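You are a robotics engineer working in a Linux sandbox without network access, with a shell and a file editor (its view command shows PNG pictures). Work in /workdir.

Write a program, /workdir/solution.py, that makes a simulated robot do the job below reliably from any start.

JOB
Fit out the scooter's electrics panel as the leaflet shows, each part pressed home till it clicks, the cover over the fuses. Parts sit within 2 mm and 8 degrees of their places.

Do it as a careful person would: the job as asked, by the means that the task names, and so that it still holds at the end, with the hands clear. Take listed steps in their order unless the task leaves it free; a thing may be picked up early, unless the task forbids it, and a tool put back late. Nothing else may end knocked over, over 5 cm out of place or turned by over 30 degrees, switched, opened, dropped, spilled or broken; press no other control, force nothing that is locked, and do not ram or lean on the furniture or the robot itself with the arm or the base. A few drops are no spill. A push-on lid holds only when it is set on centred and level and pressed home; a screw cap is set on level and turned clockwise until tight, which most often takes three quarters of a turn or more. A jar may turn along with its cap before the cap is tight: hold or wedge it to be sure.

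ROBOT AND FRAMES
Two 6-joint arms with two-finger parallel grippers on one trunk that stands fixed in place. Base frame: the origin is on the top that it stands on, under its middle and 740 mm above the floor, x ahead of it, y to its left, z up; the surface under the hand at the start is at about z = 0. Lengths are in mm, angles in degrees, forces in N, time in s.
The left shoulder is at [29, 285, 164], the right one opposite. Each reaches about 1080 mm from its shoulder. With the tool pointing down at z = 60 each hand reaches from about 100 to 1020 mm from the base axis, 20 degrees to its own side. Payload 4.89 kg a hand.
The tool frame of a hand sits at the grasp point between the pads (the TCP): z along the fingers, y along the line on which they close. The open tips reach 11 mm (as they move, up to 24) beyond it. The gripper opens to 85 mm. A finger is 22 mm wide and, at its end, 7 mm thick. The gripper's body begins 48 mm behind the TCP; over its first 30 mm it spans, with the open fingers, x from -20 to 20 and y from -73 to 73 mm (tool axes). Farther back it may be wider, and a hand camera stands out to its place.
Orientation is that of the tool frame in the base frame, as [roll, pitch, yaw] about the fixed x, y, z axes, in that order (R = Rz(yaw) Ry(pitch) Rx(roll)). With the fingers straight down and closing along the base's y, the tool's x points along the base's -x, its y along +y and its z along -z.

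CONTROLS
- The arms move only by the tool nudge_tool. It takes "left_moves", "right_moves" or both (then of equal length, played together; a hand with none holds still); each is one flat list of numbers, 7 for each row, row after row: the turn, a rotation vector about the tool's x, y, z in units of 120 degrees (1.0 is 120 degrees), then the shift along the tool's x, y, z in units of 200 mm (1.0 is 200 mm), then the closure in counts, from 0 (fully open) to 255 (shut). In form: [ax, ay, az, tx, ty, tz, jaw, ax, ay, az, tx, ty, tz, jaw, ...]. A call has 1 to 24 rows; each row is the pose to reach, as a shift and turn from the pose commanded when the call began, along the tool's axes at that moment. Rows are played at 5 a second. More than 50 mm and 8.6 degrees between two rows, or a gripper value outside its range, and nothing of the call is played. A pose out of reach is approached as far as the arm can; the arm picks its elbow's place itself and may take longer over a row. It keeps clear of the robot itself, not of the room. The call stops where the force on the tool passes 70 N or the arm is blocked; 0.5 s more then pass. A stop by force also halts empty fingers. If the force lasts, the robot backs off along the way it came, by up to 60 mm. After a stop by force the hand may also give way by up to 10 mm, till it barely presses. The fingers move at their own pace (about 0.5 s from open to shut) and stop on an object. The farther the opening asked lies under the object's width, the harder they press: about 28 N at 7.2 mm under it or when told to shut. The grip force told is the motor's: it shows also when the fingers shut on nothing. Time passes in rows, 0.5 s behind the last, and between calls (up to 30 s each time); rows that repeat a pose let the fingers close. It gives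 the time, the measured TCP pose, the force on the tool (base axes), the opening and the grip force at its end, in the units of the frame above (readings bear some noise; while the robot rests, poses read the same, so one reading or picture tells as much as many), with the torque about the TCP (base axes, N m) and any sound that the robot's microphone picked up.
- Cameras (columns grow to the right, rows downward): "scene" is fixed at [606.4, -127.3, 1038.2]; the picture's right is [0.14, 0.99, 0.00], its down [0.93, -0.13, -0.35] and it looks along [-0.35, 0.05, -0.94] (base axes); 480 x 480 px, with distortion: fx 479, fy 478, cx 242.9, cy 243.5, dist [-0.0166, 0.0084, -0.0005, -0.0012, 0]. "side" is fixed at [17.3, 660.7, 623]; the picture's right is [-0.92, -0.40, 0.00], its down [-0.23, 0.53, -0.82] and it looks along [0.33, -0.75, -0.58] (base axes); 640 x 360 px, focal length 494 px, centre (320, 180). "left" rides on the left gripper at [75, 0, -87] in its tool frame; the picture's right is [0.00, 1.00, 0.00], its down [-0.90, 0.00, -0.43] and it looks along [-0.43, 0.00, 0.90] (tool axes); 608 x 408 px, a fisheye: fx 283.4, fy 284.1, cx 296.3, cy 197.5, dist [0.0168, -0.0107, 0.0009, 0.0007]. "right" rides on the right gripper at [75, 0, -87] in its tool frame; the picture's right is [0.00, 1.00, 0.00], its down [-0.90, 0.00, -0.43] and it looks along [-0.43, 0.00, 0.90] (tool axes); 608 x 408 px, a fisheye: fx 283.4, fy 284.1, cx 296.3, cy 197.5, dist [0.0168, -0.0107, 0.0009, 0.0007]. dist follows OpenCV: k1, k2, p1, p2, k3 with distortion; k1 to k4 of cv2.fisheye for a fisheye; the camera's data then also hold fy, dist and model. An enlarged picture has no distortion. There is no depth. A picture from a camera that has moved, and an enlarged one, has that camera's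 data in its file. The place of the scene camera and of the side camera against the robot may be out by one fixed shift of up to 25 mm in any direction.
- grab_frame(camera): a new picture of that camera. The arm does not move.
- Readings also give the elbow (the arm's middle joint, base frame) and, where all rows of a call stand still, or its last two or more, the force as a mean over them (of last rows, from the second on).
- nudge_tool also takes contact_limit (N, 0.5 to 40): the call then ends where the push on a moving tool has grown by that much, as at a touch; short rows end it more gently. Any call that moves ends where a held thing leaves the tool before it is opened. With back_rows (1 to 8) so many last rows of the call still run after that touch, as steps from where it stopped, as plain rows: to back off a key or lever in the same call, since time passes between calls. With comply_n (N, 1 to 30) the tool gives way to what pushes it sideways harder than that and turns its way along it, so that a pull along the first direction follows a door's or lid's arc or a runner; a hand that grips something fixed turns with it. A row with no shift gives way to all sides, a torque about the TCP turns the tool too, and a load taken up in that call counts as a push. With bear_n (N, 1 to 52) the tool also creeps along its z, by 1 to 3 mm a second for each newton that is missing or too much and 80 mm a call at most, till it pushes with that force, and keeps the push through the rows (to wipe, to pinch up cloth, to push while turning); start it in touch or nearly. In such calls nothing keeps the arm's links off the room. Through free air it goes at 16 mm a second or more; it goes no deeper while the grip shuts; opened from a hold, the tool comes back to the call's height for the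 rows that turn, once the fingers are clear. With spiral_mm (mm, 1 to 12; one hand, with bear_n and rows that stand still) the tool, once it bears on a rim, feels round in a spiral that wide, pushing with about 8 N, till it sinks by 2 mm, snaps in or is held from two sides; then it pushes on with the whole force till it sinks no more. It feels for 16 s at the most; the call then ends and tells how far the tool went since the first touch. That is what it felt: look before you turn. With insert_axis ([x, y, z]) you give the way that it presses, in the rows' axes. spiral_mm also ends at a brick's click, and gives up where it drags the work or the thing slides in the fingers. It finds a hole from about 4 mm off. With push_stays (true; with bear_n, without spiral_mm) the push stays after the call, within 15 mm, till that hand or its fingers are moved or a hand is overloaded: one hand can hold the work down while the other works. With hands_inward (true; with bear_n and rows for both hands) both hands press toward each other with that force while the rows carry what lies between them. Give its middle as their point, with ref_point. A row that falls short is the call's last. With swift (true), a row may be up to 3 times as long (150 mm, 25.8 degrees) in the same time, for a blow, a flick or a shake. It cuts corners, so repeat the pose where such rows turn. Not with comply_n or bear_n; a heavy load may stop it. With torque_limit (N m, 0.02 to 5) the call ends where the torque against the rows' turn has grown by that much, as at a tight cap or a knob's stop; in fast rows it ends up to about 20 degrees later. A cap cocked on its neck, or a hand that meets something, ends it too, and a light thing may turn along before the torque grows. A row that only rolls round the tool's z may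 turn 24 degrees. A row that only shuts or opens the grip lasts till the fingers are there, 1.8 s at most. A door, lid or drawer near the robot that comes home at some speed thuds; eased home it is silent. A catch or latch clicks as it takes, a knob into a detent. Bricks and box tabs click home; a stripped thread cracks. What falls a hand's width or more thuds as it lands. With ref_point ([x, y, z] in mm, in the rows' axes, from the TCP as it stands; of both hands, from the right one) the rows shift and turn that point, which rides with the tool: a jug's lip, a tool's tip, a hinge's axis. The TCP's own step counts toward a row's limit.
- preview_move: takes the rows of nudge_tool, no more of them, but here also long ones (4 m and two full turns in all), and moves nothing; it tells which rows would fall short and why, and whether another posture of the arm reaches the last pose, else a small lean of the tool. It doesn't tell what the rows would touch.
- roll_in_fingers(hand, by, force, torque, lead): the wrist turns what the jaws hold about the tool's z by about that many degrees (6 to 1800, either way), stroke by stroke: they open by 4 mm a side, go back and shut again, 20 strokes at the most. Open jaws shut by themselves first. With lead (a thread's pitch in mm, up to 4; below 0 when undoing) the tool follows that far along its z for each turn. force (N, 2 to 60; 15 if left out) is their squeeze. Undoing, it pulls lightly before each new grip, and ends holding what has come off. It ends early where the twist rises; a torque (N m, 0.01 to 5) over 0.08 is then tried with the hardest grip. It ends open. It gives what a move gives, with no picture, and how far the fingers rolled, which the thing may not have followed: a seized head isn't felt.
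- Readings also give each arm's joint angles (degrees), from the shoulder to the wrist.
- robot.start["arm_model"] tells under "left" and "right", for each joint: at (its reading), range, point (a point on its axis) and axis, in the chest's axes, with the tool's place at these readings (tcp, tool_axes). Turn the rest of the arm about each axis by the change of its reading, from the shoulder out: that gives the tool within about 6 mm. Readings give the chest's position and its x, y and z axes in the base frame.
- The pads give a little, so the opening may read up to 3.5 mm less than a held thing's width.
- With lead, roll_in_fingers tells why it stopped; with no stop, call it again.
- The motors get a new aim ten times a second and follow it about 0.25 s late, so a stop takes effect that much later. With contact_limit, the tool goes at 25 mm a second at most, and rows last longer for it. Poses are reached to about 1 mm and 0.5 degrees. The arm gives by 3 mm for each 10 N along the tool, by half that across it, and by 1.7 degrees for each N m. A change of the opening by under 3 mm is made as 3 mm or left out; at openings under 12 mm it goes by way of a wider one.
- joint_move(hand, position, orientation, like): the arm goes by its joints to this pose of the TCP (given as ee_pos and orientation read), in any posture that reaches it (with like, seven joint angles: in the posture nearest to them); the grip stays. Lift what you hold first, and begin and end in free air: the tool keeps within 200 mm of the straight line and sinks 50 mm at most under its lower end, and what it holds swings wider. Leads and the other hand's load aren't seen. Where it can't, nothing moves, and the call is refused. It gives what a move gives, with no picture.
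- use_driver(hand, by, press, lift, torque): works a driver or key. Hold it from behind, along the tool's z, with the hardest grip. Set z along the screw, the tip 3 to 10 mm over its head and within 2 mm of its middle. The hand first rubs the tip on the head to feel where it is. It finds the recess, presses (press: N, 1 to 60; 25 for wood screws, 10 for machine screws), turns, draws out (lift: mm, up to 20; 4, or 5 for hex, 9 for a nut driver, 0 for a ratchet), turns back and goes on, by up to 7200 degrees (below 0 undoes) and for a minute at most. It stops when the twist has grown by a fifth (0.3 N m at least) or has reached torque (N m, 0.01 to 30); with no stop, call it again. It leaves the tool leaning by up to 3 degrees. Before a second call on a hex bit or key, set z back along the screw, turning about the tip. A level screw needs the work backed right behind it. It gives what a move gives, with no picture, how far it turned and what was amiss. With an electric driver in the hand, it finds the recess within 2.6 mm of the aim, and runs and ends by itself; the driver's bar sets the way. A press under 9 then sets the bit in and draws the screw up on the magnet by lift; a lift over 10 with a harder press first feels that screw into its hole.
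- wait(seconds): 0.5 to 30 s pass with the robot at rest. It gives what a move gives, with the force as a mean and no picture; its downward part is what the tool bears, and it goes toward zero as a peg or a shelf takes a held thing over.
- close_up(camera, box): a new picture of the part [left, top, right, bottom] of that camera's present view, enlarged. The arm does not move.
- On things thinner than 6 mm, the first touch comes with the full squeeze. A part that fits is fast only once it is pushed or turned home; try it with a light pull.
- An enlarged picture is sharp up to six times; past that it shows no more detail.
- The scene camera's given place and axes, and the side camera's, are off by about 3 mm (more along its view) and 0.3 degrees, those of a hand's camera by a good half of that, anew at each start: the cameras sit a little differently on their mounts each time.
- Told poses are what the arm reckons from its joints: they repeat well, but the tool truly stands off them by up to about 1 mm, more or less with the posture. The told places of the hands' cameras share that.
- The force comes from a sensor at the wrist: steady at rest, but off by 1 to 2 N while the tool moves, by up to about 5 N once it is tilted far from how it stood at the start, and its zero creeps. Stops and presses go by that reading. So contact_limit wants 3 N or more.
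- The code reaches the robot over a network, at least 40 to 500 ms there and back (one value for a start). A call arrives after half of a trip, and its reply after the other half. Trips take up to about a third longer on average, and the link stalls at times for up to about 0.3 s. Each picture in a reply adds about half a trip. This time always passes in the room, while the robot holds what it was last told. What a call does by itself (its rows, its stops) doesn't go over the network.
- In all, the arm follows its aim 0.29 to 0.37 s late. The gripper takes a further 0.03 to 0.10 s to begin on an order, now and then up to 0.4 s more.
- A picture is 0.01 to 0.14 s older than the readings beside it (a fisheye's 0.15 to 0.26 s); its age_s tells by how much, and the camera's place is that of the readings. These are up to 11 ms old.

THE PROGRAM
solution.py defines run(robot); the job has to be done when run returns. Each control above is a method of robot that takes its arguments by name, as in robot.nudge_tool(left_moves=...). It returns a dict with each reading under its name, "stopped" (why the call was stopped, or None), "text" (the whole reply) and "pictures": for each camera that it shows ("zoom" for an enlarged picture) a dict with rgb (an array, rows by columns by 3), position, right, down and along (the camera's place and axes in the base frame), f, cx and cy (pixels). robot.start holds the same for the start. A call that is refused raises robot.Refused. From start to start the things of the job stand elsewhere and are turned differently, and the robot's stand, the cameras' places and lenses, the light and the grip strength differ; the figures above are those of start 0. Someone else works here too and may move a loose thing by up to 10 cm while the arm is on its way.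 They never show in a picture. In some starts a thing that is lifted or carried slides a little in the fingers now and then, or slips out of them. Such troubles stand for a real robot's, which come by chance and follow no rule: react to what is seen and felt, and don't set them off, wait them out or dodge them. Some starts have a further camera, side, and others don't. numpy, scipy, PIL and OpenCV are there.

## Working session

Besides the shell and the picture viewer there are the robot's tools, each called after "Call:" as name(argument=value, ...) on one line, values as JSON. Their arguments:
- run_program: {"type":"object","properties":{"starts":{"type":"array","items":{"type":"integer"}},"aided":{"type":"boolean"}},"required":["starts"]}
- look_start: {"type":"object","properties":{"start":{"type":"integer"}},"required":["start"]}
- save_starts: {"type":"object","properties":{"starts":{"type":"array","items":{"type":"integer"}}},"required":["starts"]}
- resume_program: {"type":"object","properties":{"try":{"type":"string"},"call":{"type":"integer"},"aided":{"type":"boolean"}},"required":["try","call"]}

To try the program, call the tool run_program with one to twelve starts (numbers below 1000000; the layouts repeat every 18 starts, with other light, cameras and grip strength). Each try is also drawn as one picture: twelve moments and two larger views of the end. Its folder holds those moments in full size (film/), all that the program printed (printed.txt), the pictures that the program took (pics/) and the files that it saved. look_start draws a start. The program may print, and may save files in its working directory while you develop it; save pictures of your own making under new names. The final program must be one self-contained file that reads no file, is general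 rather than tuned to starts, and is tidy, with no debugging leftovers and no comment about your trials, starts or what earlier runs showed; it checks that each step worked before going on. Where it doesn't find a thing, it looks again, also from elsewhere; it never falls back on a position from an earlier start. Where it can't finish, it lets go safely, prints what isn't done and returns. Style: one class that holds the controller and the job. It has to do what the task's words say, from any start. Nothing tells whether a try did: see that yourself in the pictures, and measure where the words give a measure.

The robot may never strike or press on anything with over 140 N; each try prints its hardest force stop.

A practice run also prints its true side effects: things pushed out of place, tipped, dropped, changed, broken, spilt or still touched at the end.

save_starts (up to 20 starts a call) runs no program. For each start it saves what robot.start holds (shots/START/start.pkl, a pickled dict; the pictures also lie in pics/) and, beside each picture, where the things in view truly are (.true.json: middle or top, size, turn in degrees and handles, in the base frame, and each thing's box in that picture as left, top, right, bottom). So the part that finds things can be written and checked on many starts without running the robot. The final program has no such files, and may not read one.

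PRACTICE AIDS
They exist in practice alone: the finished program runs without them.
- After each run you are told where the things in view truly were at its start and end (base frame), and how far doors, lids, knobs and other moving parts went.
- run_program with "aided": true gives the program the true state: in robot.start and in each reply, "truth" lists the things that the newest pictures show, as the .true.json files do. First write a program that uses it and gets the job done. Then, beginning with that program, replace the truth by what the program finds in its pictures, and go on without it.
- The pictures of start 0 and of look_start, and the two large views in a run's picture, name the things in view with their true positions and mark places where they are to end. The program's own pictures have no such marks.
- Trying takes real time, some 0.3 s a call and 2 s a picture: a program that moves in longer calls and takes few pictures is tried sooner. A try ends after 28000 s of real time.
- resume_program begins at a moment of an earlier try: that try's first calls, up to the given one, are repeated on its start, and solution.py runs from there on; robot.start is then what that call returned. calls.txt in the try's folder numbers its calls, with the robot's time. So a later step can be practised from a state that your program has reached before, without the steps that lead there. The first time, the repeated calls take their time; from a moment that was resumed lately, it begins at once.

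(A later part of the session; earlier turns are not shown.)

```bash
cd /workdir && cat src/d_plan.py src/b_camera.py
```

```text
# ---------------------------------------------------------------- charts: pictures laid onto the table's plane

# Per colour: the direction in which it lies from the table's in the plane of redness and blueness, the tolerance of
# that direction, and the least distance.
HUES = {"red": (6, 28, 0.42), "orange": (-50, 22, 0.42), "yellow": (-92, 19, 0.4), "green": (-150, 22, 0.3),
        "teal": (168, 18, 0.3), "blue": (122, 24, 0.42), "purple": (68, 24, 0.36), "brown": (-28, 42, 0.1)}
# Per neutral colour: the range of its brighter patches against the table, and the share of it that doesn't mirror it.
SHADES = {"black": (-9, -0.2, 0.9), "white": (0.15, 9, 0.85), "metal": (0.15, 9, 0.55), "grey": (-9, 9, 0.65)}
# On the panel and the fuse block a part's colour has to be this much stronger, since they are tinted themselves.
VIVID = 1.25
AROUND = unit(list(itertools.product((-1, 0, 1), repeat=3)))


def footprint(eye, points, height=0.0):
    """Where the rays from the eye through points reach a height."""
    points = np.asarray(points, float)
    return eye + (points - eye) * (eye[2] - height) / np.maximum(eye[2] - points[..., 2:], 10)


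def cells_of(chart, points):
    """The (column, row) of the cells that points hide from the chart's camera."""
    return (footprint(chart.eye, points) - chart.points[0, 0])[..., 1::-1] / chart.cell


def shadow(chart, obstacles, margin=0.0):
    """The cells that obstacles, grown by `margin`, hide from the chart's camera."""
    mask = np.zeros(chart.points.shape[:2], np.uint8)
    for pose, half, radius in obstacles:
        core = apply(pose, lattice(Record(half=half, centre=0), 60))
        points = (core[:, None] + AROUND * (radius + margin)).reshape(-1, 3)
        points = points[points[:, 2] < chart.eye[2] - 12]
        points[:, 2] = np.maximum(points[:, 2], 0)
        if len(points):
            cv2.fillConvexPoly(mask, cv2.convexHull(cells_of(chart, points).round().astype(np.int32)), 1)
    return mask > 0


def chart_of(view, obstacles, middle=(420, 0), half=(420, 800), cell=2.0):
    """Lays a view onto a piece of the table's plane: which cells it shows past the obstacles, and their tones."""
    spans = [np.arange(middle[k] - half[k], middle[k] + half[k], cell) for k in range(2)]
    chart = Record(eye=view.pose[:3, 3], cell=cell, points=np.stack(np.meshgrid(*spans, [0], indexing="ij"), -1)[:, :, 0])
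    pixels, rays = project(view, chart.points), unit(chart.points - chart.eye)
    chart.seen = in_picture(view, pixels) & (rays @ view.pose[:3, 2] > 0.5) & ~shadow(chart, [*view.blinds, *obstacles], 3)
    chart.steep = rays[..., 2] < -0.45
    chart.tones = tones_of(sample(blurred(view.rgb, max(0.8, 0.4 * cell * scale_at(view, [*middle[:2], 0]))), pixels) + 4)
    return chart


def table_tone(chart):
    """The tone of the bare table, which is the yellowest of the large surfaces."""
    tones = chart.tones[chart.seen & chart.steep]
    low, high = np.percentile(tones[:, 2], (5, 40))
    return np.median(tones[(tones[:, 2] >= low) & (tones[:, 2] <= high)], axis=0)


def colour_mask(chart, colour, vivid=1.0):
    """The cells of a colour. "table" is the bare table; black, white and all between count as one."""
    _, red, blue = (chart.tones - chart.table).transpose(2, 0, 1)
    if colour == "table":
        return chart.seen & (np.abs(red - 0.04) < 0.16) & (np.abs(blue) < 0.11)
    if colour in HUES:
        hue, width, least = HUES[colour]
        return chart.seen & (abs(wrapped(bearing([red, blue]) - hue)) < width) & (np.hypot(red, blue) > vivid * least)
    return chart.seen & (np.abs(red) < 0.2) & (blue < 0.36) & (blue - 0.4 * np.maximum(red, 0) > 0.085)


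def disc(chart, diameter):
    return cv2.getStructuringElement(cv2.MORPH_ELLIPSE, (int(diameter / chart.cell) | 1,) * 2)


def blobs(chart, mask, thinnest, least):
    """(middle, radius) of each patch that is `thinnest` across and `least` square millimetres large, largest first."""
    patches = cv2.morphologyEx(mask.astype(np.uint8), cv2.MORPH_CLOSE, np.ones((3, 3)))
    patches = cv2.morphologyEx(patches, cv2.MORPH_OPEN, disc(chart, thinnest))
    contours = cv2.findContours(patches, cv2.RETR_EXTERNAL, cv2.CHAIN_APPROX_NONE)[0]
    circles = [cv2.minEnclosingCircle(contour) for contour in sorted(contours, key=cv2.contourArea, reverse=True)
               if (cv2.contourArea(contour) + len(contour) / 2) * chart.cell ** 2 >= least]
    return [(chart.points[0, 0] + chart.cell * np.array([row, column, 0]), chart.cell * radius)
            for (column, row), radius in circles]


def cover_scores(charts, colour, inside, outside, poses):
    """For each pose, how well the points `inside` have a colour in the charts and those `outside` have not."""
    points = np.vstack([inside, outside])
    signs = np.concatenate([np.full(len(inside), 1 / len(inside)), np.full(len(outside), -1 / len(outside))])
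    moved = (points @ poses[:, :3, :3].transpose(0, 2, 1) + poses[:, None, :3, 3]).astype(np.float32)
    scores = np.zeros(len(poses))
    for chart in charts:
        votes = blurred((2 * colour_mask(chart, colour) - 1) * chart.seen, 2.5)
        scores += sample(np.pad(votes[1:-1, 1:-1], 1), cells_of(chart, moved)) @ signs
    return scores


def pose_grid(xs, ys, yaws):
    return np.array([shift(x, y) @ heading for heading in [turn("z", yaw) for yaw in yaws] for x in xs for y in ys])


def faces(charts, colour, frame, size, poses):
    """Yields the likely poses of a thing with a face of one colour, of `size` and in the x-y plane of `frame`."""
    corners = np.array([(x, y, 0) for x in np.linspace(-1, 1, 5) for y in np.linspace(-1, 1, 7)
                        if max(abs(x), abs(y)) == 1])
    half = np.array([*size, 0]) / 2
    inside, outside = apply(frame, corners * (half - 8)), apply(frame, corners * (half + 14))
    scores, steps = cover_scores(charts, colour, inside, outside, poses), np.arange(-12, 13, 3.0)
    for _ in range(6):
        pose = poses[scores.argmax()]
        near = pose @ pose_grid(steps, steps, range(-8, 9))
        yield near[cover_scores(charts, colour, inside, outside, near).argmax()]
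        scores[np.linalg.norm(poses[:, :3, 3] - pose[:3, 3], axis=1) < 45] = -np.inf


def fixture(views, solids, guesses, turns=(0,)):
    """The best fit of a large thing that stands near one of the guesses."""
    found = [fit([view], solids, pose, [8, 8, 0, 0, 0, 4], reach=4) for guess in guesses for view in views
             for pose in sweep([view], solids, [about(guess[:3, 3], turn("z", whole + fine)) @ guess for whole in turns
                                              for fine in range(-6, 7, 3)], 20, 2)[:2]]
    for result in found:
        result.score *= min(1.0, result.share / 0.7)
    return max(found, key=lambda result: result.score, default=Record(pose=None, score=0.0))


def table_edges(charts):
    """How far the bare table reaches ahead, to the left and to the right."""
    bare = sum(colour_mask(chart, "table").astype(float) for chart in charts)
    seen = sum(chart.seen.astype(float) for chart in charts)
    x, y = charts[0].points[..., 0], charts[0].points[..., 1]
    edges = []
    for along, band in ((x, np.abs(y) < 480), (y, np.abs(x - 370) < 180), (-y, np.abs(x - 370) < 180)):
        steps = np.maximum((along[band] - 400) // 6, 0).astype(int)
        shown, plain = np.bincount(steps, seen[band]), np.bincount(steps, bare[band])
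        good, bad = (shown > 40) & (plain > 0.5 * shown), (shown > 40) & (plain < 0.4 * shown)
        end = np.flatnonzero(bad[2:] & bad[1:-1] & bad[:-2]).min(initial=len(bad))
        edges.append(403.0 + 6 * np.flatnonzero(good[:end]).max(initial=0))
    return edges


# ---------------------------------------------------------------- recognising the parts


def middle_of(part, pose):
    return apply(pose, part.solids[0].centre)


def stances(part):
    """The ways in which a part can rest over the origin, with the period of each in yaw and how tall it stands."""
    ways = [(np.eye(4), 360 / part.ways), (turn("x", 180), 360 / part.ways), (turn("x", 90), 360)]
    found = []
    for tipped, period in ways + [(turn("y", 90), 360)] * (part.ways == 2):
        low, high = bounds(part.solids, tipped)
        x, y, _ = middle_of(part, tipped)
        tallness = (high - low)[2] / (high - low)[:2].min()
        found.append(Record(pose=shift(-x, -y, -low[2]) @ tipped, period=period, tallness=tallness))
    return found


def levelled(part, pose):
    """The frame in which a part is gripped: for a can on its side, the one with its y axis up."""
    if part.solids[0].round and abs(pose[2, 2]) < 0.5:
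        return pose @ turn("z", bearing(pose[2]) - 90)
    return pose


def lies_plainly(part, pose):
    """Tells whether a part rests on the table in one of its stances."""
    frame = levelled(part, pose)
    return bounds(hull_of(part), frame)[0][2] < 1 and np.abs(frame[2, :3]).max() > 0.999


def family_of(name):
    """The parts that share a part's colour; black, white and all between count as one."""
    def tint(part):
        return part.solids[0].colour in HUES and part.solids[0].colour
    return [other for other, part in PARTS.items() if tint(part) == tint(PARTS[name])]


def agreement(chart, part, pose):
    """Up to 1: how well the part's colour fills its outline and the bare table surrounds it."""
    body, plug, whole = (np.uint8(shadow(chart, [(pose @ place, half, 0) for place, half, _ in cores(solids)]))
                         for solids in (part.solids[:1], part.solids[1:2], part.solids))
    eye, bare = apply(inverse(pose), chart.eye), colour_mask(chart, "table")
    if eye[2] > SOCKET_DEPTH:
        plug[body > 0] = 0
    else:
        body[plug > 0] = 0
    inside, plug = ((cv2.erode(mask, disc(chart, 2.5)) > 0) & chart.seen for mask in (body, plug))
    ring = (cv2.dilate(whole, disc(chart, 9)) > cv2.dilate(whole, disc(chart, 3))) & chart.seen & ~chart.known
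    if not inside.any():
        return 0.0
    colour, light = part.solids[0].colour, chart.tones[..., 0] - chart.table[0]
    (darkest, lightest, plain), shade = SHADES.get(colour, (-9, 9, 1)), np.percentile(light[inside], 75)
    score = (min(colour_mask(chart, colour)[inside].mean() / plain, 1.0)
             - min(max(darkest - shade, shade - lightest, 0), 0.5) - 1.5 * (ring & ~bare).sum() / (ring.sum() + 30))
    if part.kind == "unit":
        score -= 0.5 * (plug & (light > -1) & (bare | (light > 0))).sum() / (plug.sum() + 15)
    if part.kind == "cover":
        letters = inside & (cv2.morphologyEx(light, cv2.MORPH_TOPHAT, disc(chart, 4.5)) > 0.4)
        place = inside & shadow(chart, placed(pose, [LETTERING])) & (eye[2] > 2 * LETTERING.centre[2])
        score += (0.3 * ((letters & place).sum() - (letters & ~place).sum()) / (letters.sum() + 20)
                  - 0.3 * max(place.sum() - 15 * (letters & place).sum(), 0) / (place.sum() + 40))
    return score


def squared(view, part, pose):
    """Turns a can about its axis so that it is square with its plug, or with the word on its top, as they show."""
    body = part.solids[0]
    if not body.round:
        return pose
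    blinds = [(pose @ place, half, -1.0) for place, half, _ in cores([body])]
    plug = max((fit([view], part.solids[1:], pose @ turn("z", roll), [0.4, 0.4, 0.4, 0, 0, 2.5], pose, blinds, reach=1)
                for roll in range(-45, 45, 5)), key=lambda found: found.score)
    if plug.score > 0.65 and plug.share > 0.25:
        return pose @ turn("z", bearing((inverse(pose) @ plug.pose)[:2, 0]))
    top, span = body.centre + [0, 0, body.half[2]], np.arange(-13, 13, 0.25)
    spots = np.array([(x, y, 0) for x in span for y in span if np.hypot(x, y) < 12.8])
    light = sample(tones(view), project(view, apply(pose, top + spots)))[:, 0]
    ink = spots[light < np.median(light) - max(0.2, 0.5 * (np.median(light) - np.percentile(light, 4)))]
    if unit(apply(inverse(pose), view.pose[:3, 3]) - top)[2] < 0.45 or len(ink) < 0.03 * len(spots):
        return pose
    angles = np.arange(0, 180, 0.5)
    heights = [np.ptp(np.percentile(ink @ turn("z", angle)[:3, 1], (2, 98))) for angle in angles]
    return pose @ turn("z", wrapped(angles[np.argmin(heights)], 90)) if min(heights) < 0.45 * max(heights) else pose


def lookalikes(part, pose):
    """A pose, and for a part with fins those that are one fin off."""
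    finned = len(part.solids) > 3 and abs(pose[2, 1]) < 0.5
    return [pose @ shift(y=FIN_PITCH * fins) for fins in ((0, -1, 1) if finned else (0,))]


def rested(view, chart, part, pose):
    """Fits a resting part; the score also counts the colours."""
    roll = 30 if part.solids[0].round and abs(pose[2, 2]) < 0.5 else 0
    found = [fit([view], part.solids, start, [5, 5, 0, roll, 0, 10], turn("z", bearing(pose[:3, 2])), reach=2)
             for start in lookalikes(part, pose)]
    for result in found:
        result.edges, result.score = result.score, (result.score + agreement(chart, part, result.pose)) / 2
    return max(found, key=lambda result: result.score + result.edges)


def recognise(view, chart, part, point, radius):
    """The likeliest pose of a part that rests on the table within `radius` of the ray through `point`."""
    found = []
    for stance in stances(part):
        x, y, _ = footprint(chart.eye, point, middle_of(part, stance.pose)[2])
        rolls = (0, 30, 60) if part.solids[0].round and stance.period == 360 else (0,)
        poses = [shift(x, y) @ turn("z", yaw) @ stance.pose @ turn("z", roll) for roll in rolls
                 for yaw in np.arange(0, stance.period, min(9, 200 / part.solids[0].half.max()))]
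        for pose in sweep([view], part.solids, poses, radius, max(1.3, radius / 12))[:3 + len(rolls)]:
            found.append(rested(view, chart, part, pose))
            found[-1].score -= 0.03 * max(0, stance.tallness - 1.5) + 0.04 * (pose[2, 2] < -0.5)
    return max(found, key=lambda result: result.score, default=Record(pose=None, score=0.0))


def attitudes(part):
    """Poses that cover all the ways in which a part may lie or lean, with its middle at the origin."""
    ups = [up for up in itertools.product(range(-2, 3), repeat=3)
           if max(map(abs, up)) == 2 and 0 <= bearing(up) < 360 / part.ways - 1]
    leans = [pose_of(Rotation.align_vectors([0, 0, 1], up)[0].as_matrix()) for up in ups]
    return [turn("z", yaw) @ lean @ shift(*-part.solids[0].centre) for lean in leans for yaw in range(0, 360, 15)]


def stain(view, colour):
    """A view that shows nothing but where a colour is."""
    mask = colour_mask(Record(tones=tones_of(blurred(view.rgb, 1.5) + 4), table=view.table, seen=True), colour, VIVID)
    return Record(**{**vars(view), "tones": blurred(mask, 1)[..., None] * np.float32([1, 0, 0])})


def silhouette(view, obstacles):
    """A picture that is 1 where boxes show in a view and 0 elsewhere."""
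    mask = np.zeros(view.rgb.shape[:2], np.uint8)
    for pose, half, _ in obstacles:
        cv2.fillConvexPoly(mask, cv2.convexHull(np.int32(project(view, apply(pose, CORNERS * (half + 0.5))))), 1)
    return mask


def coverage(stains, body, pose):
    """Up to 1: how well the colour fills what is to be seen of a body, and how little of it is left over."""
    points, filled, inside, total = apply(pose, lattice(Record(half=body.half - 1, centre=body.centre), 2)), [], 0, 1e-9
    for view in stains:
        filled += [*sample(view.tones, project(view, points))[~hidden(points, view.pose[:3, 3], view.blinds, 1.5), 0]]
        inside, total = inside + (view.spare * silhouette(view, placed(pose, [body]))).sum(), total + view.spare.sum()
    return np.sum(filled) / (len(filled) + 1) * inside / total


def settled(part, pose, supports):
    """Lets a part sink or rise onto what bears it. One that is nearly level is taken as level."""
    up = max(levelled(part, pose)[:3, :3].T, key=lambda axis: abs(axis[2]))
    if abs(up[2]) > 0.99:
        pose = about(middle_of(part, pose), spin(np.degrees(np.cross(up * np.sign(up[2]), [0, 0, 1])))) @ pose
    heights, frame = np.arange(-5, 5, 0.25), levelled(part, pose)
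    free = [box_gaps(shift(z=height) @ frame, part.solids, supports).min() > -0.2 for height in heights]
    return (shift(z=heights[np.argmax(free)]) @ pose, abs(heights[np.argmax(free)])) if any(free) else (pose, 5.0)


def pinpoint(views, part, point, decoys, supports):
    """The pose of a part that lies in any way near a point, from views that are taken from several sides.

    The things `decoys` have the part's colour too.
    """
    body = part.solids[0]
    size, stains = body.half.max(), [stain(view, body.colour) for view in views if body.colour in HUES]

    def polished(pose, reach):
        result = fit(views, part.solids, pose, [4, 4, 4, 12, 12, 12], reach=reach)
        result.pose, fall = settled(part, result.pose, supports)
        result.edges = result.score
        result.score = (result.edges + coverage(stains, body, result.pose)) / 2 if stains else result.edges
        result.score -= 0.04 * max(fall - 1.5, 0) + 0.5 * max(0.6 - result.share, 0) * (not stains)
        return result

    if stains:
        spots, votes = point + offsets_within(36, 2, flat=False), 0
        for view in stains:
            view.spare = view.tones[..., 0] * (1 - silhouette(view, decoys))
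            votes += sample(blurred(view.spare, 0.7 * body.half.mean() * scale_at(view, point)), project(view, spots))
        poses = [shift(*spots[votes.argmax()]) @ attitude for attitude in attitudes(part)]
        poses = [fit(stains, [body], pose, [4, 4, 4, 12, 12, 12], reach=2 + size / 10).pose
                 for pose in sweep(stains, [body], poses, 0.6 * size, size / 6, flat=False)[:24]]
    else:
        poses = [shift(*point[:2], max(point[2], 25)) @ attitude for attitude in attitudes(part)]
        poses = sweep(views, part.solids, poses, min(42, 1.8 * size), min(7, 2.3 + size / 6), flat=False)[:24]
    found, radius = [polished(pose, 2 + size / 10) for pose in poses], min(12, size / 2)
    for _ in range(2):
        for result in sorted(found, key=lambda result: -result.score)[:4]:
            poses = [about(middle_of(part, result.pose), spin(7 * way)) @ result.pose for way in AROUND]
            found += [polished(pose, 2 + size / 20)
                      for pose in sweep(views, part.solids, poses, radius, radius / 4.8, flat=False)[:3]]
    return max(found, key=lambda result: result.score)


# ---------------------------------------------------------------- pictures

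MOUNT = pose_of(np.array([[0, 1, 0], [-0.90257, 0, -0.43054], [-0.43054, 0, 0.90257]]).T, CAMERA)


def view_of(picture):
    """A picture with its camera's pose (x right, y down, z ahead) and lens."""
    axes = np.array([picture["right"], picture["down"], picture["along"]], float).T
    return Record(rgb=picture["rgb"], pose=pose_of(Rotation.from_matrix(axes).as_matrix(), picture["position"]),
                  focal=np.array([picture["f"], picture.get("fy", picture["f"])]),
                  centre=np.array([picture["cx"], picture["cy"]]),
                  fisheye=picture["dist"] if picture.get("model") == "fisheye" else None, blinds=[])


def project(view, points):
    """Where points show in a view, in pixel indices."""
    local = (np.asarray(points, float) - view.pose[:3, 3]) @ view.pose[:3, :3]
    if view.fisheye is None:
        plane = local[..., :2] / np.maximum(local[..., 2:], 1e-6)
    else:
        aside = np.linalg.norm(local[..., :2], axis=-1, keepdims=True) + 1e-9
        angle = np.arctan2(aside, local[..., 2:])
        bent = angle * (1 + sum(k * np.minimum(angle, 1.3) ** (2 * i + 2) for i, k in enumerate(view.fisheye)))
        plane = local[..., :2] / aside * bent
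    return plane * view.focal + view.centre - 0.5


def sample(image, pixels):
    """Interpolated values of an image at an array of pixel positions."""
    flat = np.asarray(pixels, np.float32).reshape(-1, 2)
    padded = np.zeros((-(-len(flat) // 512) * 512 or 512, 2), np.float32)
    padded[:len(flat)] = flat
    values = cv2.remap(image, padded.reshape(-1, 512, 2), None, cv2.INTER_LINEAR, borderMode=cv2.BORDER_REPLICATE)
    return values.reshape(len(padded), -1)[:len(flat)].reshape(np.shape(pixels)[:-1] + image.shape[2:])


def in_picture(view, pixels, border=3):
    height, width = view.rgb.shape[:2]
    return ((pixels >= border) & (pixels < [width - border, height - border])).all(axis=-1)
```

```bash
cd /workdir && cat src/c_fit.py debug.py exp3.py ed.py
```

```text
# ---------------------------------------------------------------- fitting models to pictures


def edges_of(solid):
    """Rows of: a point on an edge's core line, its direction, and the normals of the two faces that meet there."""
    if not hasattr(solid, "edges"):
        core, axes, rows = solid.half - solid.radius, np.eye(3), []
        if solid.round:
            for angle, up in itertools.product(np.arange(0, 360, 9.0), (-axes[2], axes[2])):
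                out, along = turn("z", angle)[:3, :2].T
                rows.append((out * core[0] + up * core[2], along, out, up))
        else:
            for k, a, b in itertools.product(range(3), (-1, 1), (-1, 1)):
                first, second = a * axes[k - 1], b * axes[k - 2]
                count = int(3.5 * np.sqrt(core[k])) if core[k] > 0.5 else 0
                for share in (np.arange(count) * 2 + 1 - count) / max(count, 1):
                    rows.append(((first + second + share * axes[k]) * core, axes[k], first, second))
        solid.edges = np.array(rows)
    return solid.edges


def pad_lines(opening):
    """A solid that is nothing but the sharp edges of the two pads, as the hand's camera sees them."""
    tip, x, rows = tip_reach(opening), PAD_WIDTH / 2 - 0.15, []
    back = tip - PAD_LENGTH + 0.3
    for side in (-1, 1):
        inner, outer = side * opening / 2, side * (opening / 2 + PAD_THICKNESS)
        lines = [((a, y, back), (a, y, tip - 5)) for a, y in ((x, inner), (x, outer), (-x, inner))]
        lines += [((x, inner, z), (x, outer, z)) for z in (back, tip - 3.4)] + [((-6, inner, tip), (6, inner, tip))]
        for start, end in np.array(lines):
            rows += [(point, unit(end - start), (0, 0, -1), (0, 0, 1)) for point in np.linspace(start, end, 12)[1:-1]]
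    solid = box((0, 0, 0))
    solid.edges = np.array(rows)
    return solid


def hidden(points, eye, obstacles, margin=0.0):
    """Tells which points have an obstacle, grown by `margin`, between them and the eye."""
    if not obstacles:
        return np.zeros(len(points), bool)
    stack = stacked(obstacles)
    half = (stack.half + stack.radius[:, None] + margin)[:, None]
    start = (points[None] - stack.poses[:, None, :3, 3]) @ stack.poses[:, :3, :3]
    way = (eye - points) @ stack.poses[:, :3, :3] + 1e-9
    near, far = (-np.sign(way) * half - start) / way, (np.sign(way) * half - start) / way
    return (np.maximum(near.max(axis=2), 0) < np.minimum(far.min(axis=2), 1)).any(axis=0)


def cores(solids):
    """Obstacles that lie just inside the solids."""
    obstacles = []
    for solid in solids:
        half = solid.half - 0.3 * solid.radius - 0.1
        if solid.round:
            obstacles += [(shift(*solid.centre) @ turn("z", angle), half * [0.97, 0.24, 1], 0.0)
                          for angle in np.arange(0, 180, 22.5)]
        elif half.min() > 0 and not solid.hollow:
            obstacles.append((shift(*solid.centre), half, 0.0))
    return obstacles


def outline(view, solids, pose, blinds=()):
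    """The visible edges of a thing: points, their pixels, normals in the picture and weights."""
    eye, pieces = apply(inverse(pose), view.pose[:3, 3]), []
    for solid in solids:
        rows = edges_of(solid)
        if solid.round:
            towards = eye - solid.centre
            aside = np.degrees(np.arccos(min(1.0, solid.half[0] / np.hypot(*towards[:2]))))
            core = solid.half - solid.radius
            frames = [turn("z", bearing(towards) + side * aside)[:3, :3] @ np.diag([1, -side, 1]) for side in (-1, 1)]
            flanks = [(f @ [core[0], 0, z], f[:, 2], f @ [0.7, 0.7, 0], f @ [0.7, -0.7, 0])
                      for f in frames for z in np.linspace(-core[2], core[2], 16)]
            rows = np.concatenate([rows, np.array(flanks)])
        points, along, first, second = rows[:, 0] + solid.centre, rows[:, 1], rows[:, 2], rows[:, 3]
        rays = unit(eye - points)
        facing = np.array([(rays * first).sum(axis=1), (rays * second).sum(axis=1)])
        rim = facing.min(axis=0) <= 0
        across = unit(np.cross(along, rays))
        across *= np.copysign(1, (across * (first + second)).sum(axis=1, keepdims=True))
        points = points + solid.radius * np.where(rim[:, None], across, unit(first + second))
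        weights = np.where(rim, 1.0, 0.5 * np.clip(facing.min(axis=0) * 4, 0, 1))
        pieces.append(np.column_stack([points, along, across, weights])[facing.max(axis=0) > 0])
    rows = np.vstack(pieces)
    rows = rows[~hidden(rows[:, :3], eye, cores(solids))]
    points, along, across = apply(pose, rows[:, :3]), rows[:, 3:6] @ pose[:3, :3].T, rows[:, 6:9] @ pose[:3, :3].T
    pixels = project(view, points)
    step = project(view, points + along) - pixels
    normals = unit(step[:, ::-1] * [1, -1])
    normals *= np.sign(((project(view, points + across) - pixels) * normals).sum(axis=1, keepdims=True))
    keep = in_picture(view, pixels) & ~hidden(points, view.pose[:3, 3], [*view.blinds, *blinds], 1.5)
    return Record(points=points[keep], pixels=pixels[keep], normals=normals[keep], weights=rows[keep, 9],
                  share=keep.mean() if len(keep) else 0.0)


def blurred(image, pixels):
    return cv2.GaussianBlur(image.astype(np.float32), (0, 0), pixels)


def tones_of(rgb):
    """A picture as logarithms of brightness, redness and blueness, in which shadows change only the first."""
    red, green, blue = np.log(rgb).transpose(2, 0, 1)
    return np.dstack([(red + green + blue) / 3, red - green, blue - green])


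def tones(view):
    if not hasattr(view, "tones"):
        view.tones = tones_of(blurred(view.rgb, 0.8) + 12)
    return view.tones


def scale_at(view, point):
    """Pixels to the millimetre."""
    return view.focal[0] / np.linalg.norm(np.asarray(point) - view.pose[:3, 3])


def edge_peaks(view, edges, reach):
    """Offsets (pixels) and strengths of the picture's edges within `reach` pixels across each model edge."""
    offsets = np.arange(-int(reach) - 3, int(reach) + 4.0)
    along = edges.normals[:, ::-1] * [1, -1]
    spots = (edges.pixels[:, None, None] + offsets[:, None, None] * edges.normals[:, None, None]
             + np.array([-2.0, 0, 2])[:, None] * along[:, None, None])
    profile = sample(tones(view), spots).mean(axis=2)
    contrast = np.linalg.norm((profile[:, 3:-1] - profile[:, 1:-3]) * [1, 1.5, 1.5], axis=2)
    # An edge is placed by plain brightness, since logarithms would pull it toward its dark side.
    slope = np.linalg.norm((profile[:, 2:] - profile[:, :-2]) * [1, 1.5, 1.5], axis=2) * np.exp(profile[:, 1:-1, 0])
    before, here, after = slope[:, :-2], slope[:, 1:-1], slope[:, 2:]
    fine = 0.5 * (before - after) / np.minimum(before - 2 * here + after, -1e-6)
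    strength = np.where((here > before) & (here >= after), contrast ** 2 / (contrast ** 2 + 0.06 ** 2), 0)
    return offsets[2:-2] + np.clip(fine, -0.5, 0.5), strength


def edge_clues(view, edges, axes, reach):
    """For each edge point: its place, its weight, how it moves in the picture along `axes`, and the picture's edges."""
    slide = [((project(view, edges.points + axis) - edges.pixels) * edges.normals).sum(axis=1) for axis in axes.T]
    return edges.points, edges.weights, np.transpose(slide), *edge_peaks(view, edges, reach)


def fit(views, solids, pose, spread, axes=DOWN, blinds=(), reach=3.0):
    """Moves a thing till its edges lie on those in the pictures, from up to `reach` off.

    `spread` tells how far it may shift along and turn about `axes`. Gives the pose, a score from 0 to 1 and the share
    of the edges that is in view.
    """
    pivot, axes, spread = apply(pose, solids[0].centre), axes[:3, :3], np.array(spread, float) + 1e-4
    scale, moved = np.mean([scale_at(view, pivot) for view in views]), np.zeros(6)
    finest = max(1.0, 0.25 * scale)
    for width in np.geomspace(max(0.6 * reach * scale, finest), finest, 4):
        outlines = [outline(view, solids, pose, blinds) for view in views]
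        clues = [edge_clues(view, edges, axes, 2.5 * width) for view, edges in zip(views, outlines)]
        points, weights, slide, offsets, strength = (np.concatenate(column) for column in zip(*clues))
        if len(points) < 12:
            return Record(pose=pose, score=0.0, share=0.0)
        effect, step = np.hstack([slide, np.radians(np.cross((points - pivot) @ axes, slide))]), np.zeros(6)
        for _ in range(6):
            pull = strength * np.exp(-0.5 * ((offsets - (effect @ step)[:, None]) / width) ** 2)
            total = pull.sum(axis=1) + 1e-9
            weighted = effect.T * weights * total / (total + 0.3) / (2 * width) ** 2
            step = np.linalg.solve(weighted @ effect + np.diag(spread ** -2.0),
                                   weighted @ ((pull * offsets).sum(axis=1) / total) - moved / spread ** 2)
        moved += step
        pose = shift(*axes @ step[:3]) @ about(pivot, spin(axes @ step[3:])) @ pose
        pivot = pivot + axes @ step[:3]
    return Record(pose=pose, score=np.average(pull.max(axis=1), weights=weights + 1e-9),
                  share=np.mean([edges.share for edges in outlines]))


def edge_field(view, blur):
    """Blurred edge strength by direction: the picture's saturated structure tensor (xx, xy, yy)."""
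    slopes = [cv2.Sobel(tones(view), cv2.CV_32F, *order) * np.float32([0.25, 0.37, 0.37]) for order in ((1, 0), (0, 1))]
    field = np.dstack([(slopes[i] * slopes[j]).sum(axis=2) for i, j in ((0, 0), (0, 1), (1, 1))])
    return blurred(field / (field[..., :1] + field[..., 2:] + 0.12 ** 2), blur)


def offsets_within(radius, step, flat=True):
    """A grid of shifts in a level disc, or in a ball."""
    span = np.arange(-(radius // step), radius // step + 1) * step
    grid = np.array(list(itertools.product(span, span, [0] if flat else span)))
    return grid[np.linalg.norm(grid, axis=1) <= radius]


def sweep(views, solids, poses, radius, step, blinds=(), flat=True):
    """Shifts each pose by up to `radius`; gives the best place of each, the likeliest first."""
    middle, shifts = apply(poses[0], solids[0].centre), offsets_within(radius, step, flat)
    scores, weights = np.zeros((len(poses), len(shifts))), np.zeros((len(poses), 1))
    for view in views:
        field = edge_field(view, max(0.7, 0.55 * step * scale_at(view, middle)))
        slides = project(view, middle + shifts) - project(view, middle)
        for k, pose in enumerate(poses):
            edges = outline(view, solids, pose, blinds)
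            x, y = edges.normals.T
            across = np.column_stack([x * x - 0.4 * y * y, 2.8 * x * y, y * y - 0.4 * x * x]) * edges.weights[:, None]
            scores[k] += np.einsum("spk,pk->s", sample(field, edges.pixels + slides[:, None]), across)
            weights[k] += edges.weights.sum()
    scores /= np.maximum(weights, 12)
    return [shift(*shifts[scores[k].argmax()]) @ poses[k] for k in np.argsort(-scores.max(axis=1))]


# ================= development logging (not part of the final program)
import os, pickle, re, time, traceback
np.set_printoptions(precision=2, suppress=True, linewidth=200, legacy='1.25')
LOG = open('log.txt', 'w'); COUNT = [0, 0]; JOB = [None]
def log(*a): _print('[%d %.0f]' % (COUNT[1], JOB[0].now['t']), re.sub(r'array|\s+(?=[\s\]])|(?<=\[)\s+', '', ' '.join(map(str, a))) if a[0] != 'CRASH' else a[1], file=LOG, flush=True)
def tilt_of(T): return round(np.degrees(np.arccos(min(1, -T[2, 2]))))
def snap(v, items, tag):
    im = v.rgb[..., ::-1].copy()
    for solids, pose, bl in items:
        if pose is not None:
            for p in outline(v, solids, pose, bl).pixels: cv2.circle(im, tuple(np.round(p * 16).astype(int)), 14, (0, 255, 0), -1, cv2.LINE_AA, 4)
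    cv2.imwrite('d%03d_%s.jpg' % (COUNT[1], tag.replace(' ', '_')), im)
def keep(s): pickle.dump({k: v for k, v in vars(s).items() if k not in ('robot', 'last', 'lenses', 'now')} | {'now': {k: v for k, v in s.now.items() if k != 'pictures'}}, open('s%03d.pkl' % COUNT[1], 'wb'))
def wrap(name):
    def deco(f):
        old = getattr(PanelJob, name); setattr(PanelJob, name, lambda s, *a, **k: f(s, lambda *b, **c: old(s, *b, **c), *a, **k))
    return deco
@wrap('call')
def _(s, old, control, **k):
    JOB[0] = s; COUNT[1] += 1; r = old(control, **k)
    extra = [l for l in r['text'].split('\n') if not l.startswith(('left', 'right', 't:', 'chest'))]
    if control == 'preview_move' or r.get('stopped') or any('heard' in l for l in extra): log('  reply', r.get('stopped'), [l for l in extra if 'heard' in l or not r.get('stopped')])
    if getattr(s, 'verbose', 0) and control == 'nudge_tool':
        h = 'left' if 'left_moves' in k else 'right'; log('    ', np.array(r[h + '_ee_pos']), 'F', np.array(r[h + '_wrist_force']), 'op', r[h + '_opening'])
    return r
@wrap('view')
def _(s, old, hand, p):
    v = s.last = old(hand, p); v.tool = s.tool(hand); v.hand = hand; v.opening = s.opening(hand)
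    pickle.dump(Record(**{**vars(v), 'rgb': cv2.imencode('.png', v.rgb)[1]}), open('v%03d.pkl' % COUNT[1], 'wb')); return v
@wrap('calibrate')
def _(s, old, hand): old(hand); log('mount', hand, s.mounts[hand])
@wrap('survey')
def _(s, old):
    old(); log('SURVEY panel', s.panel[:3, 3], round(bearing(s.panel[:3, 0]), 2), 'block', s.block[:2, 3], 'leaf', s.tall_things[0][0][:3, 3], 'edges', np.array(s.edges), 'missing', [n for n in PARTS if n not in s.loose])
_recognise = recognise; SEEN = []
def recognise(view, chart, part, *a, **k):
    r = _recognise(view, chart, part, *a, **k); SEEN.append(([n for n, p in PARTS.items() if p is part][0], r)); return r
_fit = fit; FITS = [None]
def fit(*a, **k): FITS[0] = _fit(*a, **k); return FITS[0]
@wrap('identify')
def _(s, old, hand, names, point, radius, *a):
    SEEN.clear(); ok = old(hand, names, point, radius, *a); R = sorted(SEEN, key=lambda x: -x[1].score); n, r = R[0]
    log('identify', ok, point[:2].round(), round(radius), [(m, round(x.score, 2)) for m, x in R[:2]], r.pose is not None and (r.pose[:3, 3].round(1), r.pose[2, 2].round(1), round(r.share, 2)))
    snap(s.last, [(PARTS[n].solids, r.pose, ())], 'id ' + n); return ok
@wrap('advance')
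def _(s, old, name): keep(s); old(name)
@wrap('inspect')
def _(s, old, name):
    P = s.loose[name].pose; old(name); log('inspected', name, np.array(apart(P, s.loose[name].pose)))
@wrap('find')
def _(s, old, name): log('FIND', name); old(name)
@wrap('route')
def _(s, old, hand, goal):
    t = time.process_time(); r = old(hand, goal); t = time.process_time() - t
    if t > 2: log('slow route %.1fs' % t, len(r))
    return r
@wrap('plan_pick')
def _(s, old, name):
    t = time.process_time(); p = old(name)
    log('PLAN', name, p and (p.hand, 'direct' if p.direct else 'relay', 'tilt', tilt_of(p.tool), 'camera', 'top' if p.tool[2, 0] > 0 else 'low', 'w', float(p.grasp.width), 'slack', p.slack, round(p.total, 1)), '%.1fs' % (time.process_time() - t)); return p
@wrap('track')
def _(s, old, hand, name):
    P = s.loose[name].pose
    try: old(hand, name)
    except Setback:
        log('track FAILED'); snap(s.last, [(PARTS[name].solids, P, ())], 'gone ' + name); raise
    r = s.loose[name]; log('track', r.pose[:3, 3], 'moved', np.array(apart(P, r.pose)), 'score %.2f edges %.2f' % (r.score, getattr(r, 'edges', -1)), 'up', r.pose[2, :3]); snap(s.last, [(PARTS[name].solids, r.pose, ())], 'at ' + name)
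@wrap('set_jaws')
def _(s, old, hand, o):
    old(hand, o)
    if o == 0: log('shut', s.opening(hand), s.now[hand + '_grip_force'], 'F', np.array(s.now[hand + '_wrist_force']))
@wrap('measure_hold')
def _(s, old, *a, **k):
    H = s.hold.pose; ok = old(*a, **k); c = PARTS[s.hold.name].solids[0].centre
    r = _fit([s.last], PARTS[s.hold.name].solids, s.tool(s.hold.hand) @ s.hold.pose, [0] * 6, reach=1)
    log('hold', apply(s.hold.pose, c) - apply(H, c), rotation_vector(s.hold.pose @ inverse(H)), 'score %.2f share %.2f' % (r.score, r.share), 'tilt', tilt_of(s.tool(s.hold.hand)), 'camera', 'top' if s.tool(s.hold.hand)[2, 0] > 0 else 'low')
    snap(s.last, [(PARTS[s.hold.name].solids, s.tool(s.hold.hand) @ s.hold.pose, ())], 'hold ' + s.hold.name); return ok
@wrap('measure_panel')
def _(s, old):
    P = old(); log('panel off', P[:3, 3] - s.panel[:3, 3], round(bearing(P[:3, 0]), 2))
    snap(s.last, [(PARTS[s.hold.name].solids, s.tool(s.hold.hand) @ s.hold.pose, ()), (PANEL, P, ())], 'panel ' + s.hold.name)
    return P
@wrap('seen_in_seat')
def _(s, old, hand, name):
    r = old(hand, name); f = FITS[0]; log('SEAT', name, r, 'score %.2f share %.2f' % (f.score, f.share), 'off', (inverse(s.panel @ s.fitted[name]) @ f.pose)[:3, 3])
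    snap(s.last, [(PARTS[name].solids, f.pose, ())], 'seat ' + name); return r
@wrap('press')
def _(s, old, hand, goal, *a, **k):
    log('press to', goal[:3, 3], 'F', np.array(s.now[hand + '_wrist_force'])); s.verbose = 1
    try: r = old(hand, goal, *a, **k)
    finally: s.verbose = 0
    log('PRESSED', s.hold and s.hold.name, r); return r
@wrap('drag')
def _(s, old, name):
    log('DRAG', name, s.loose[name].pose[:3, 3]); s.verbose = 1
    try: old(name)
    finally: s.verbose = 0
@wrap('lay_down')
def _(s, old, *a):
    n = s.hold.name; old(*a); log('laid', n, s.loose[n].pose[:3, 3] if n in s.loose else None)
_pinpoint = pinpoint
def pinpoint(views, part, point, *a):
    t = time.process_time(); r = _pinpoint(views, part, point, *a); s = JOB[0]; name = [n for n, p in PARTS.items() if p is part][0]
    tr = [x for x in s.now.get('truth', []) if x.get('name') == name]; lo, hi = bounds(part.solids); mid = apply(r.pose, (lo + hi) / 2)
    log('PINPOINT', name, 'asked', point.round(), 'at', mid.round(1), 'panel', apply(inverse(s.panel), mid).round(), 'up', r.pose[2, :3], 'score %.2f edges %.2f share %.2f' % (r.score, r.edges, r.share), tr and ('TRUE', tr[0]['centre'], tr[0]['tilt']), '%.0fs' % (time.process_time() - t))
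    for k, v in enumerate(views): snap(v, [(part.solids, r.pose, ())], 'pin%d %s' % (k, name))
    pickle.dump(dict(views=[Record(**{**{k: x for k, x in vars(v).items() if k != 'tones'}, 'rgb': cv2.imencode('.png', v.rgb)[1]}) for v in views], name=name, point=point, args=a, truth=tr), open('p%03d.pkl' % COUNT[1], 'wb')); keep(s)
    return r
@wrap('push_home')
def _(s, old, name, seat): log('PUSH HOME', name); r = old(name, seat); log('home', r); return r
@wrap('plan_drag')
def _(s, old, name):
    p = old(name); log('drag plan', p and (p[0], 'tilt', tilt_of(p[1]), 'way', p[2])); return p
_print = print
def print(*a, **k):
    log('!!', *a); _print(*a, **k)
_run = run
def run(robot):
    try: _run(robot)
    except Exception: log('CRASH', traceback.format_exc()); _print('CRASH', traceback.format_exc()[-600:])
    log('END cpu %.0f' % time.process_time())

# harness: lets parts fall on and beside the panel
_insert = PanelJob.insert; DROPS = {}
def insert(s, seat):
    name = s.hold.name
    if not DROPS:
        rng = DROPS['rng'] = np.random.default_rng(int(abs(s.panel[1, 3]) * 1000)); names = list(PARTS)
        DROPS['todo'] = list(rng.choice(names[:6] + names[-1:], 2, replace=False)) + list(rng.choice(names[6:11], 3, replace=False))
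    rng = DROPS['rng']
    if name not in DROPS['todo']: return _insert(s, seat)
    DROPS['todo'].remove(name); hand, room, u = s.hold.hand, s.room(travelling=True), rng.uniform()
    goal = s.panel @ seat.pose @ inverse(s.hold.pose); x, y = PARTS[name].seat
    p = (x + rng.uniform(-45, 20), y + rng.uniform(-25, 25), 60) if u < 0.7 else (rng.uniform(-80, 80), rng.uniform(-130, 130), 80)
    T = shift(*apply(s.panel, p) - (s.panel @ seat.pose)[:3, 3]) @ goal
    for _ in range(6):
        if s.crowding(hand, T, finger_sweep(s.hold.width, 13), room) < np.inf and box_gaps(T @ s.hold.pose, hull_of(PARTS[name]), room[hand]).min() > 3: break
        T = shift(z=12) @ T
    s.travel(hand, T); log('DROP', name, np.round(p))
    s.hold = None; s.set_jaws(hand, s.opening(hand) + 10); s.leads[name] = s.tool(hand)[:3, 3]
    raise Setback('dropped on purpose')
PanelJob.insert = insert
def sub(f,a,b):
    s=open(f).read(); assert a in s,(f,a); open(f,'w').write(s.replace(a,b))
def cut(f,a,b,new):
    s=open(f).read(); i=s.index(a); j=s.index(b,i) if b else len(s); open(f,'w').write(s[:i]+new+s[j:])
A,B,C,D,E_,F,G,H=['/workdir/src/'+n+'.py' for n in 'a_geometry b_camera c_fit d_plan e_grasp f_job g_look h_work'.split()]
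```

```bash
cd /workdir && cat exp4.py && ls runs | tail -30 && for r in runs/020* runs/021*; do echo == $r; head -c 5000 $r/printed.txt; done
```

```text
np.set_printoptions(precision=1, suppress=True, linewidth=200, legacy='1.25')
def run(robot):
    now = dict(robot.start); out = open('log.txt', 'w')
    def P(*a): print(*a, file=out, flush=True)
    def tool(): return pose_of(Rotation.from_euler("xyz", now["left_orientation"], degrees=True).as_matrix(), now["left_ee_pos"])
    def play(poses, jaw=255, **o):
        back = inverse(tool())
        rows = [(*rotation_vector(back @ p) / 120, *(back @ p)[:3, 3] / 200, jaw) for p in poses]
        r = robot.nudge_tool(left_moves=np.ravel(rows).tolist(), **o); now.update(r); return r
    def glide(goal, **o):
        here = tool(); n = int(np.max(np.divide(apart(here, goal), (40, 7)))) + 1
        poses = [between(here, goal, (k + 1) / n) for k in range(n)] + [goal]
        while poses: play(poses[:16], **o); poses = poses[16:]
    def where():
        for cam in ('left', 'scene', 'side'):
            try: r = robot.grab_frame(camera=cam)
            except robot.Refused: continue
            t = [x for x in r.get('truth', []) if x.get('name') == 'yellow fuse']
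            if t: return np.array(t[0]['centre'], float), t[0]['tilt'], t[0].get('turn')
    P(tool())
    glide(shift(z=50) @ tool())
    base = tool()
    variants = [(90, 'press', 3, 12, 0), (90, 'press', 3.8, 12, 0), (90, 'press', 3, 4, 0), (90, 'press', 3, 22, 0), (90, 'press', 3, 12, 25), (90, 'press', 3, 12, -25),
                (45, 'press', 3, 12, 0), (0, 'press', 3, 12, 0), (0, 'press', 3, 12, 0), (0, 'press', 3.8, 12, 0), (0, 'press', 2, 12, 0), (0, 'push', 0, 12, 0), (0, 'push', 0, 12, 0), (90, 'push', 0, 12, 0)]
    for yaw, kind, amount, n, tilt in variants:
        R = turn('z', yaw + 180 * 0) @ turn('y', tilt) @ DOWN
        for _ in range(2): glide(shift(*tool()[:2, 3], 110) @ R)
        w = where()
        if w is None or w[0][2] < 20: P('lost', w); return
        c = w[0]; sign = 1 if c[1] < 190 else -1
        way = np.array([(295 - c[0]) * 0.5, sign * 30, 0])
        T = shift(c[0], c[1], c[2] + 2.6) @ R @ shift(np.sign(tilt) * PAD_WIDTH / 2, 0, -tip_reach(0))
        if kind == 'push': T = shift(0, -sign * (24 if yaw else 20), -5.2) @ T; way[1] += sign * 5
        glide(shift(z=25) @ T); glide(shift(z=9) @ T); glide(shift(z=9) @ T)
        play([shift(z=h) @ T for h in range(7, -6, -1)], contact_limit=4)
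        p0 = tool()[:3, 3]; here = shift(z=-amount if kind == 'press' else 1.3) @ tool()
        r = play([here] * 2 + [shift(*s * way) @ here for s in np.linspace(0, 1, n)], contact_limit=30)
        moved = tool()[:3, 3] - p0; f2 = now['left_wrist_force']
        glide(shift(z=45) @ tool()); w2 = where()
        P('yaw', yaw, kind, amount, n, tilt, 'z', p0[2].round(1), 'F', f2, 'way', way, 'tool', moved, 'fuse', w2 and (w2[0] - c, w2[1]), 'stop', (r['stopped'] or '')[:80])
    glide(shift(z=60) @ tool())
015_start104
015_start107
016_start111
016_start113
016_start115
016_start116
016_start117
016_start119
016_start122
016_start123
017_start116
017_start119
017_start122
017_start123
018_start126
018_start127
018_start128
018_start130
018_start132
018_start136
018_start138
018_start142
019_start200
019_start201
019_start205
019_start208
019_start210
019_start214
020_start200
021_start200
== runs/020_start200
Traceback (most recent call last):
  File "solution.py", line 364, in run
    play([shift(z=h) @ T for h in range(7, -6, -1)], contact_limit=4)
    ~~~~^^^^^^^^^^^^^^^^^^^^^^^^^^^^^^^^^^^^^^^^^^^^^^^^^^^^^^^^^^^^^
  File "solution.py", line 340, in play
    r = robot.nudge_tool(left_moves=np.ravel(rows).tolist(), **o); now.update(r); return r
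Refused: row 1 steps farther than a row can; nothing moved
== runs/021_start200
```

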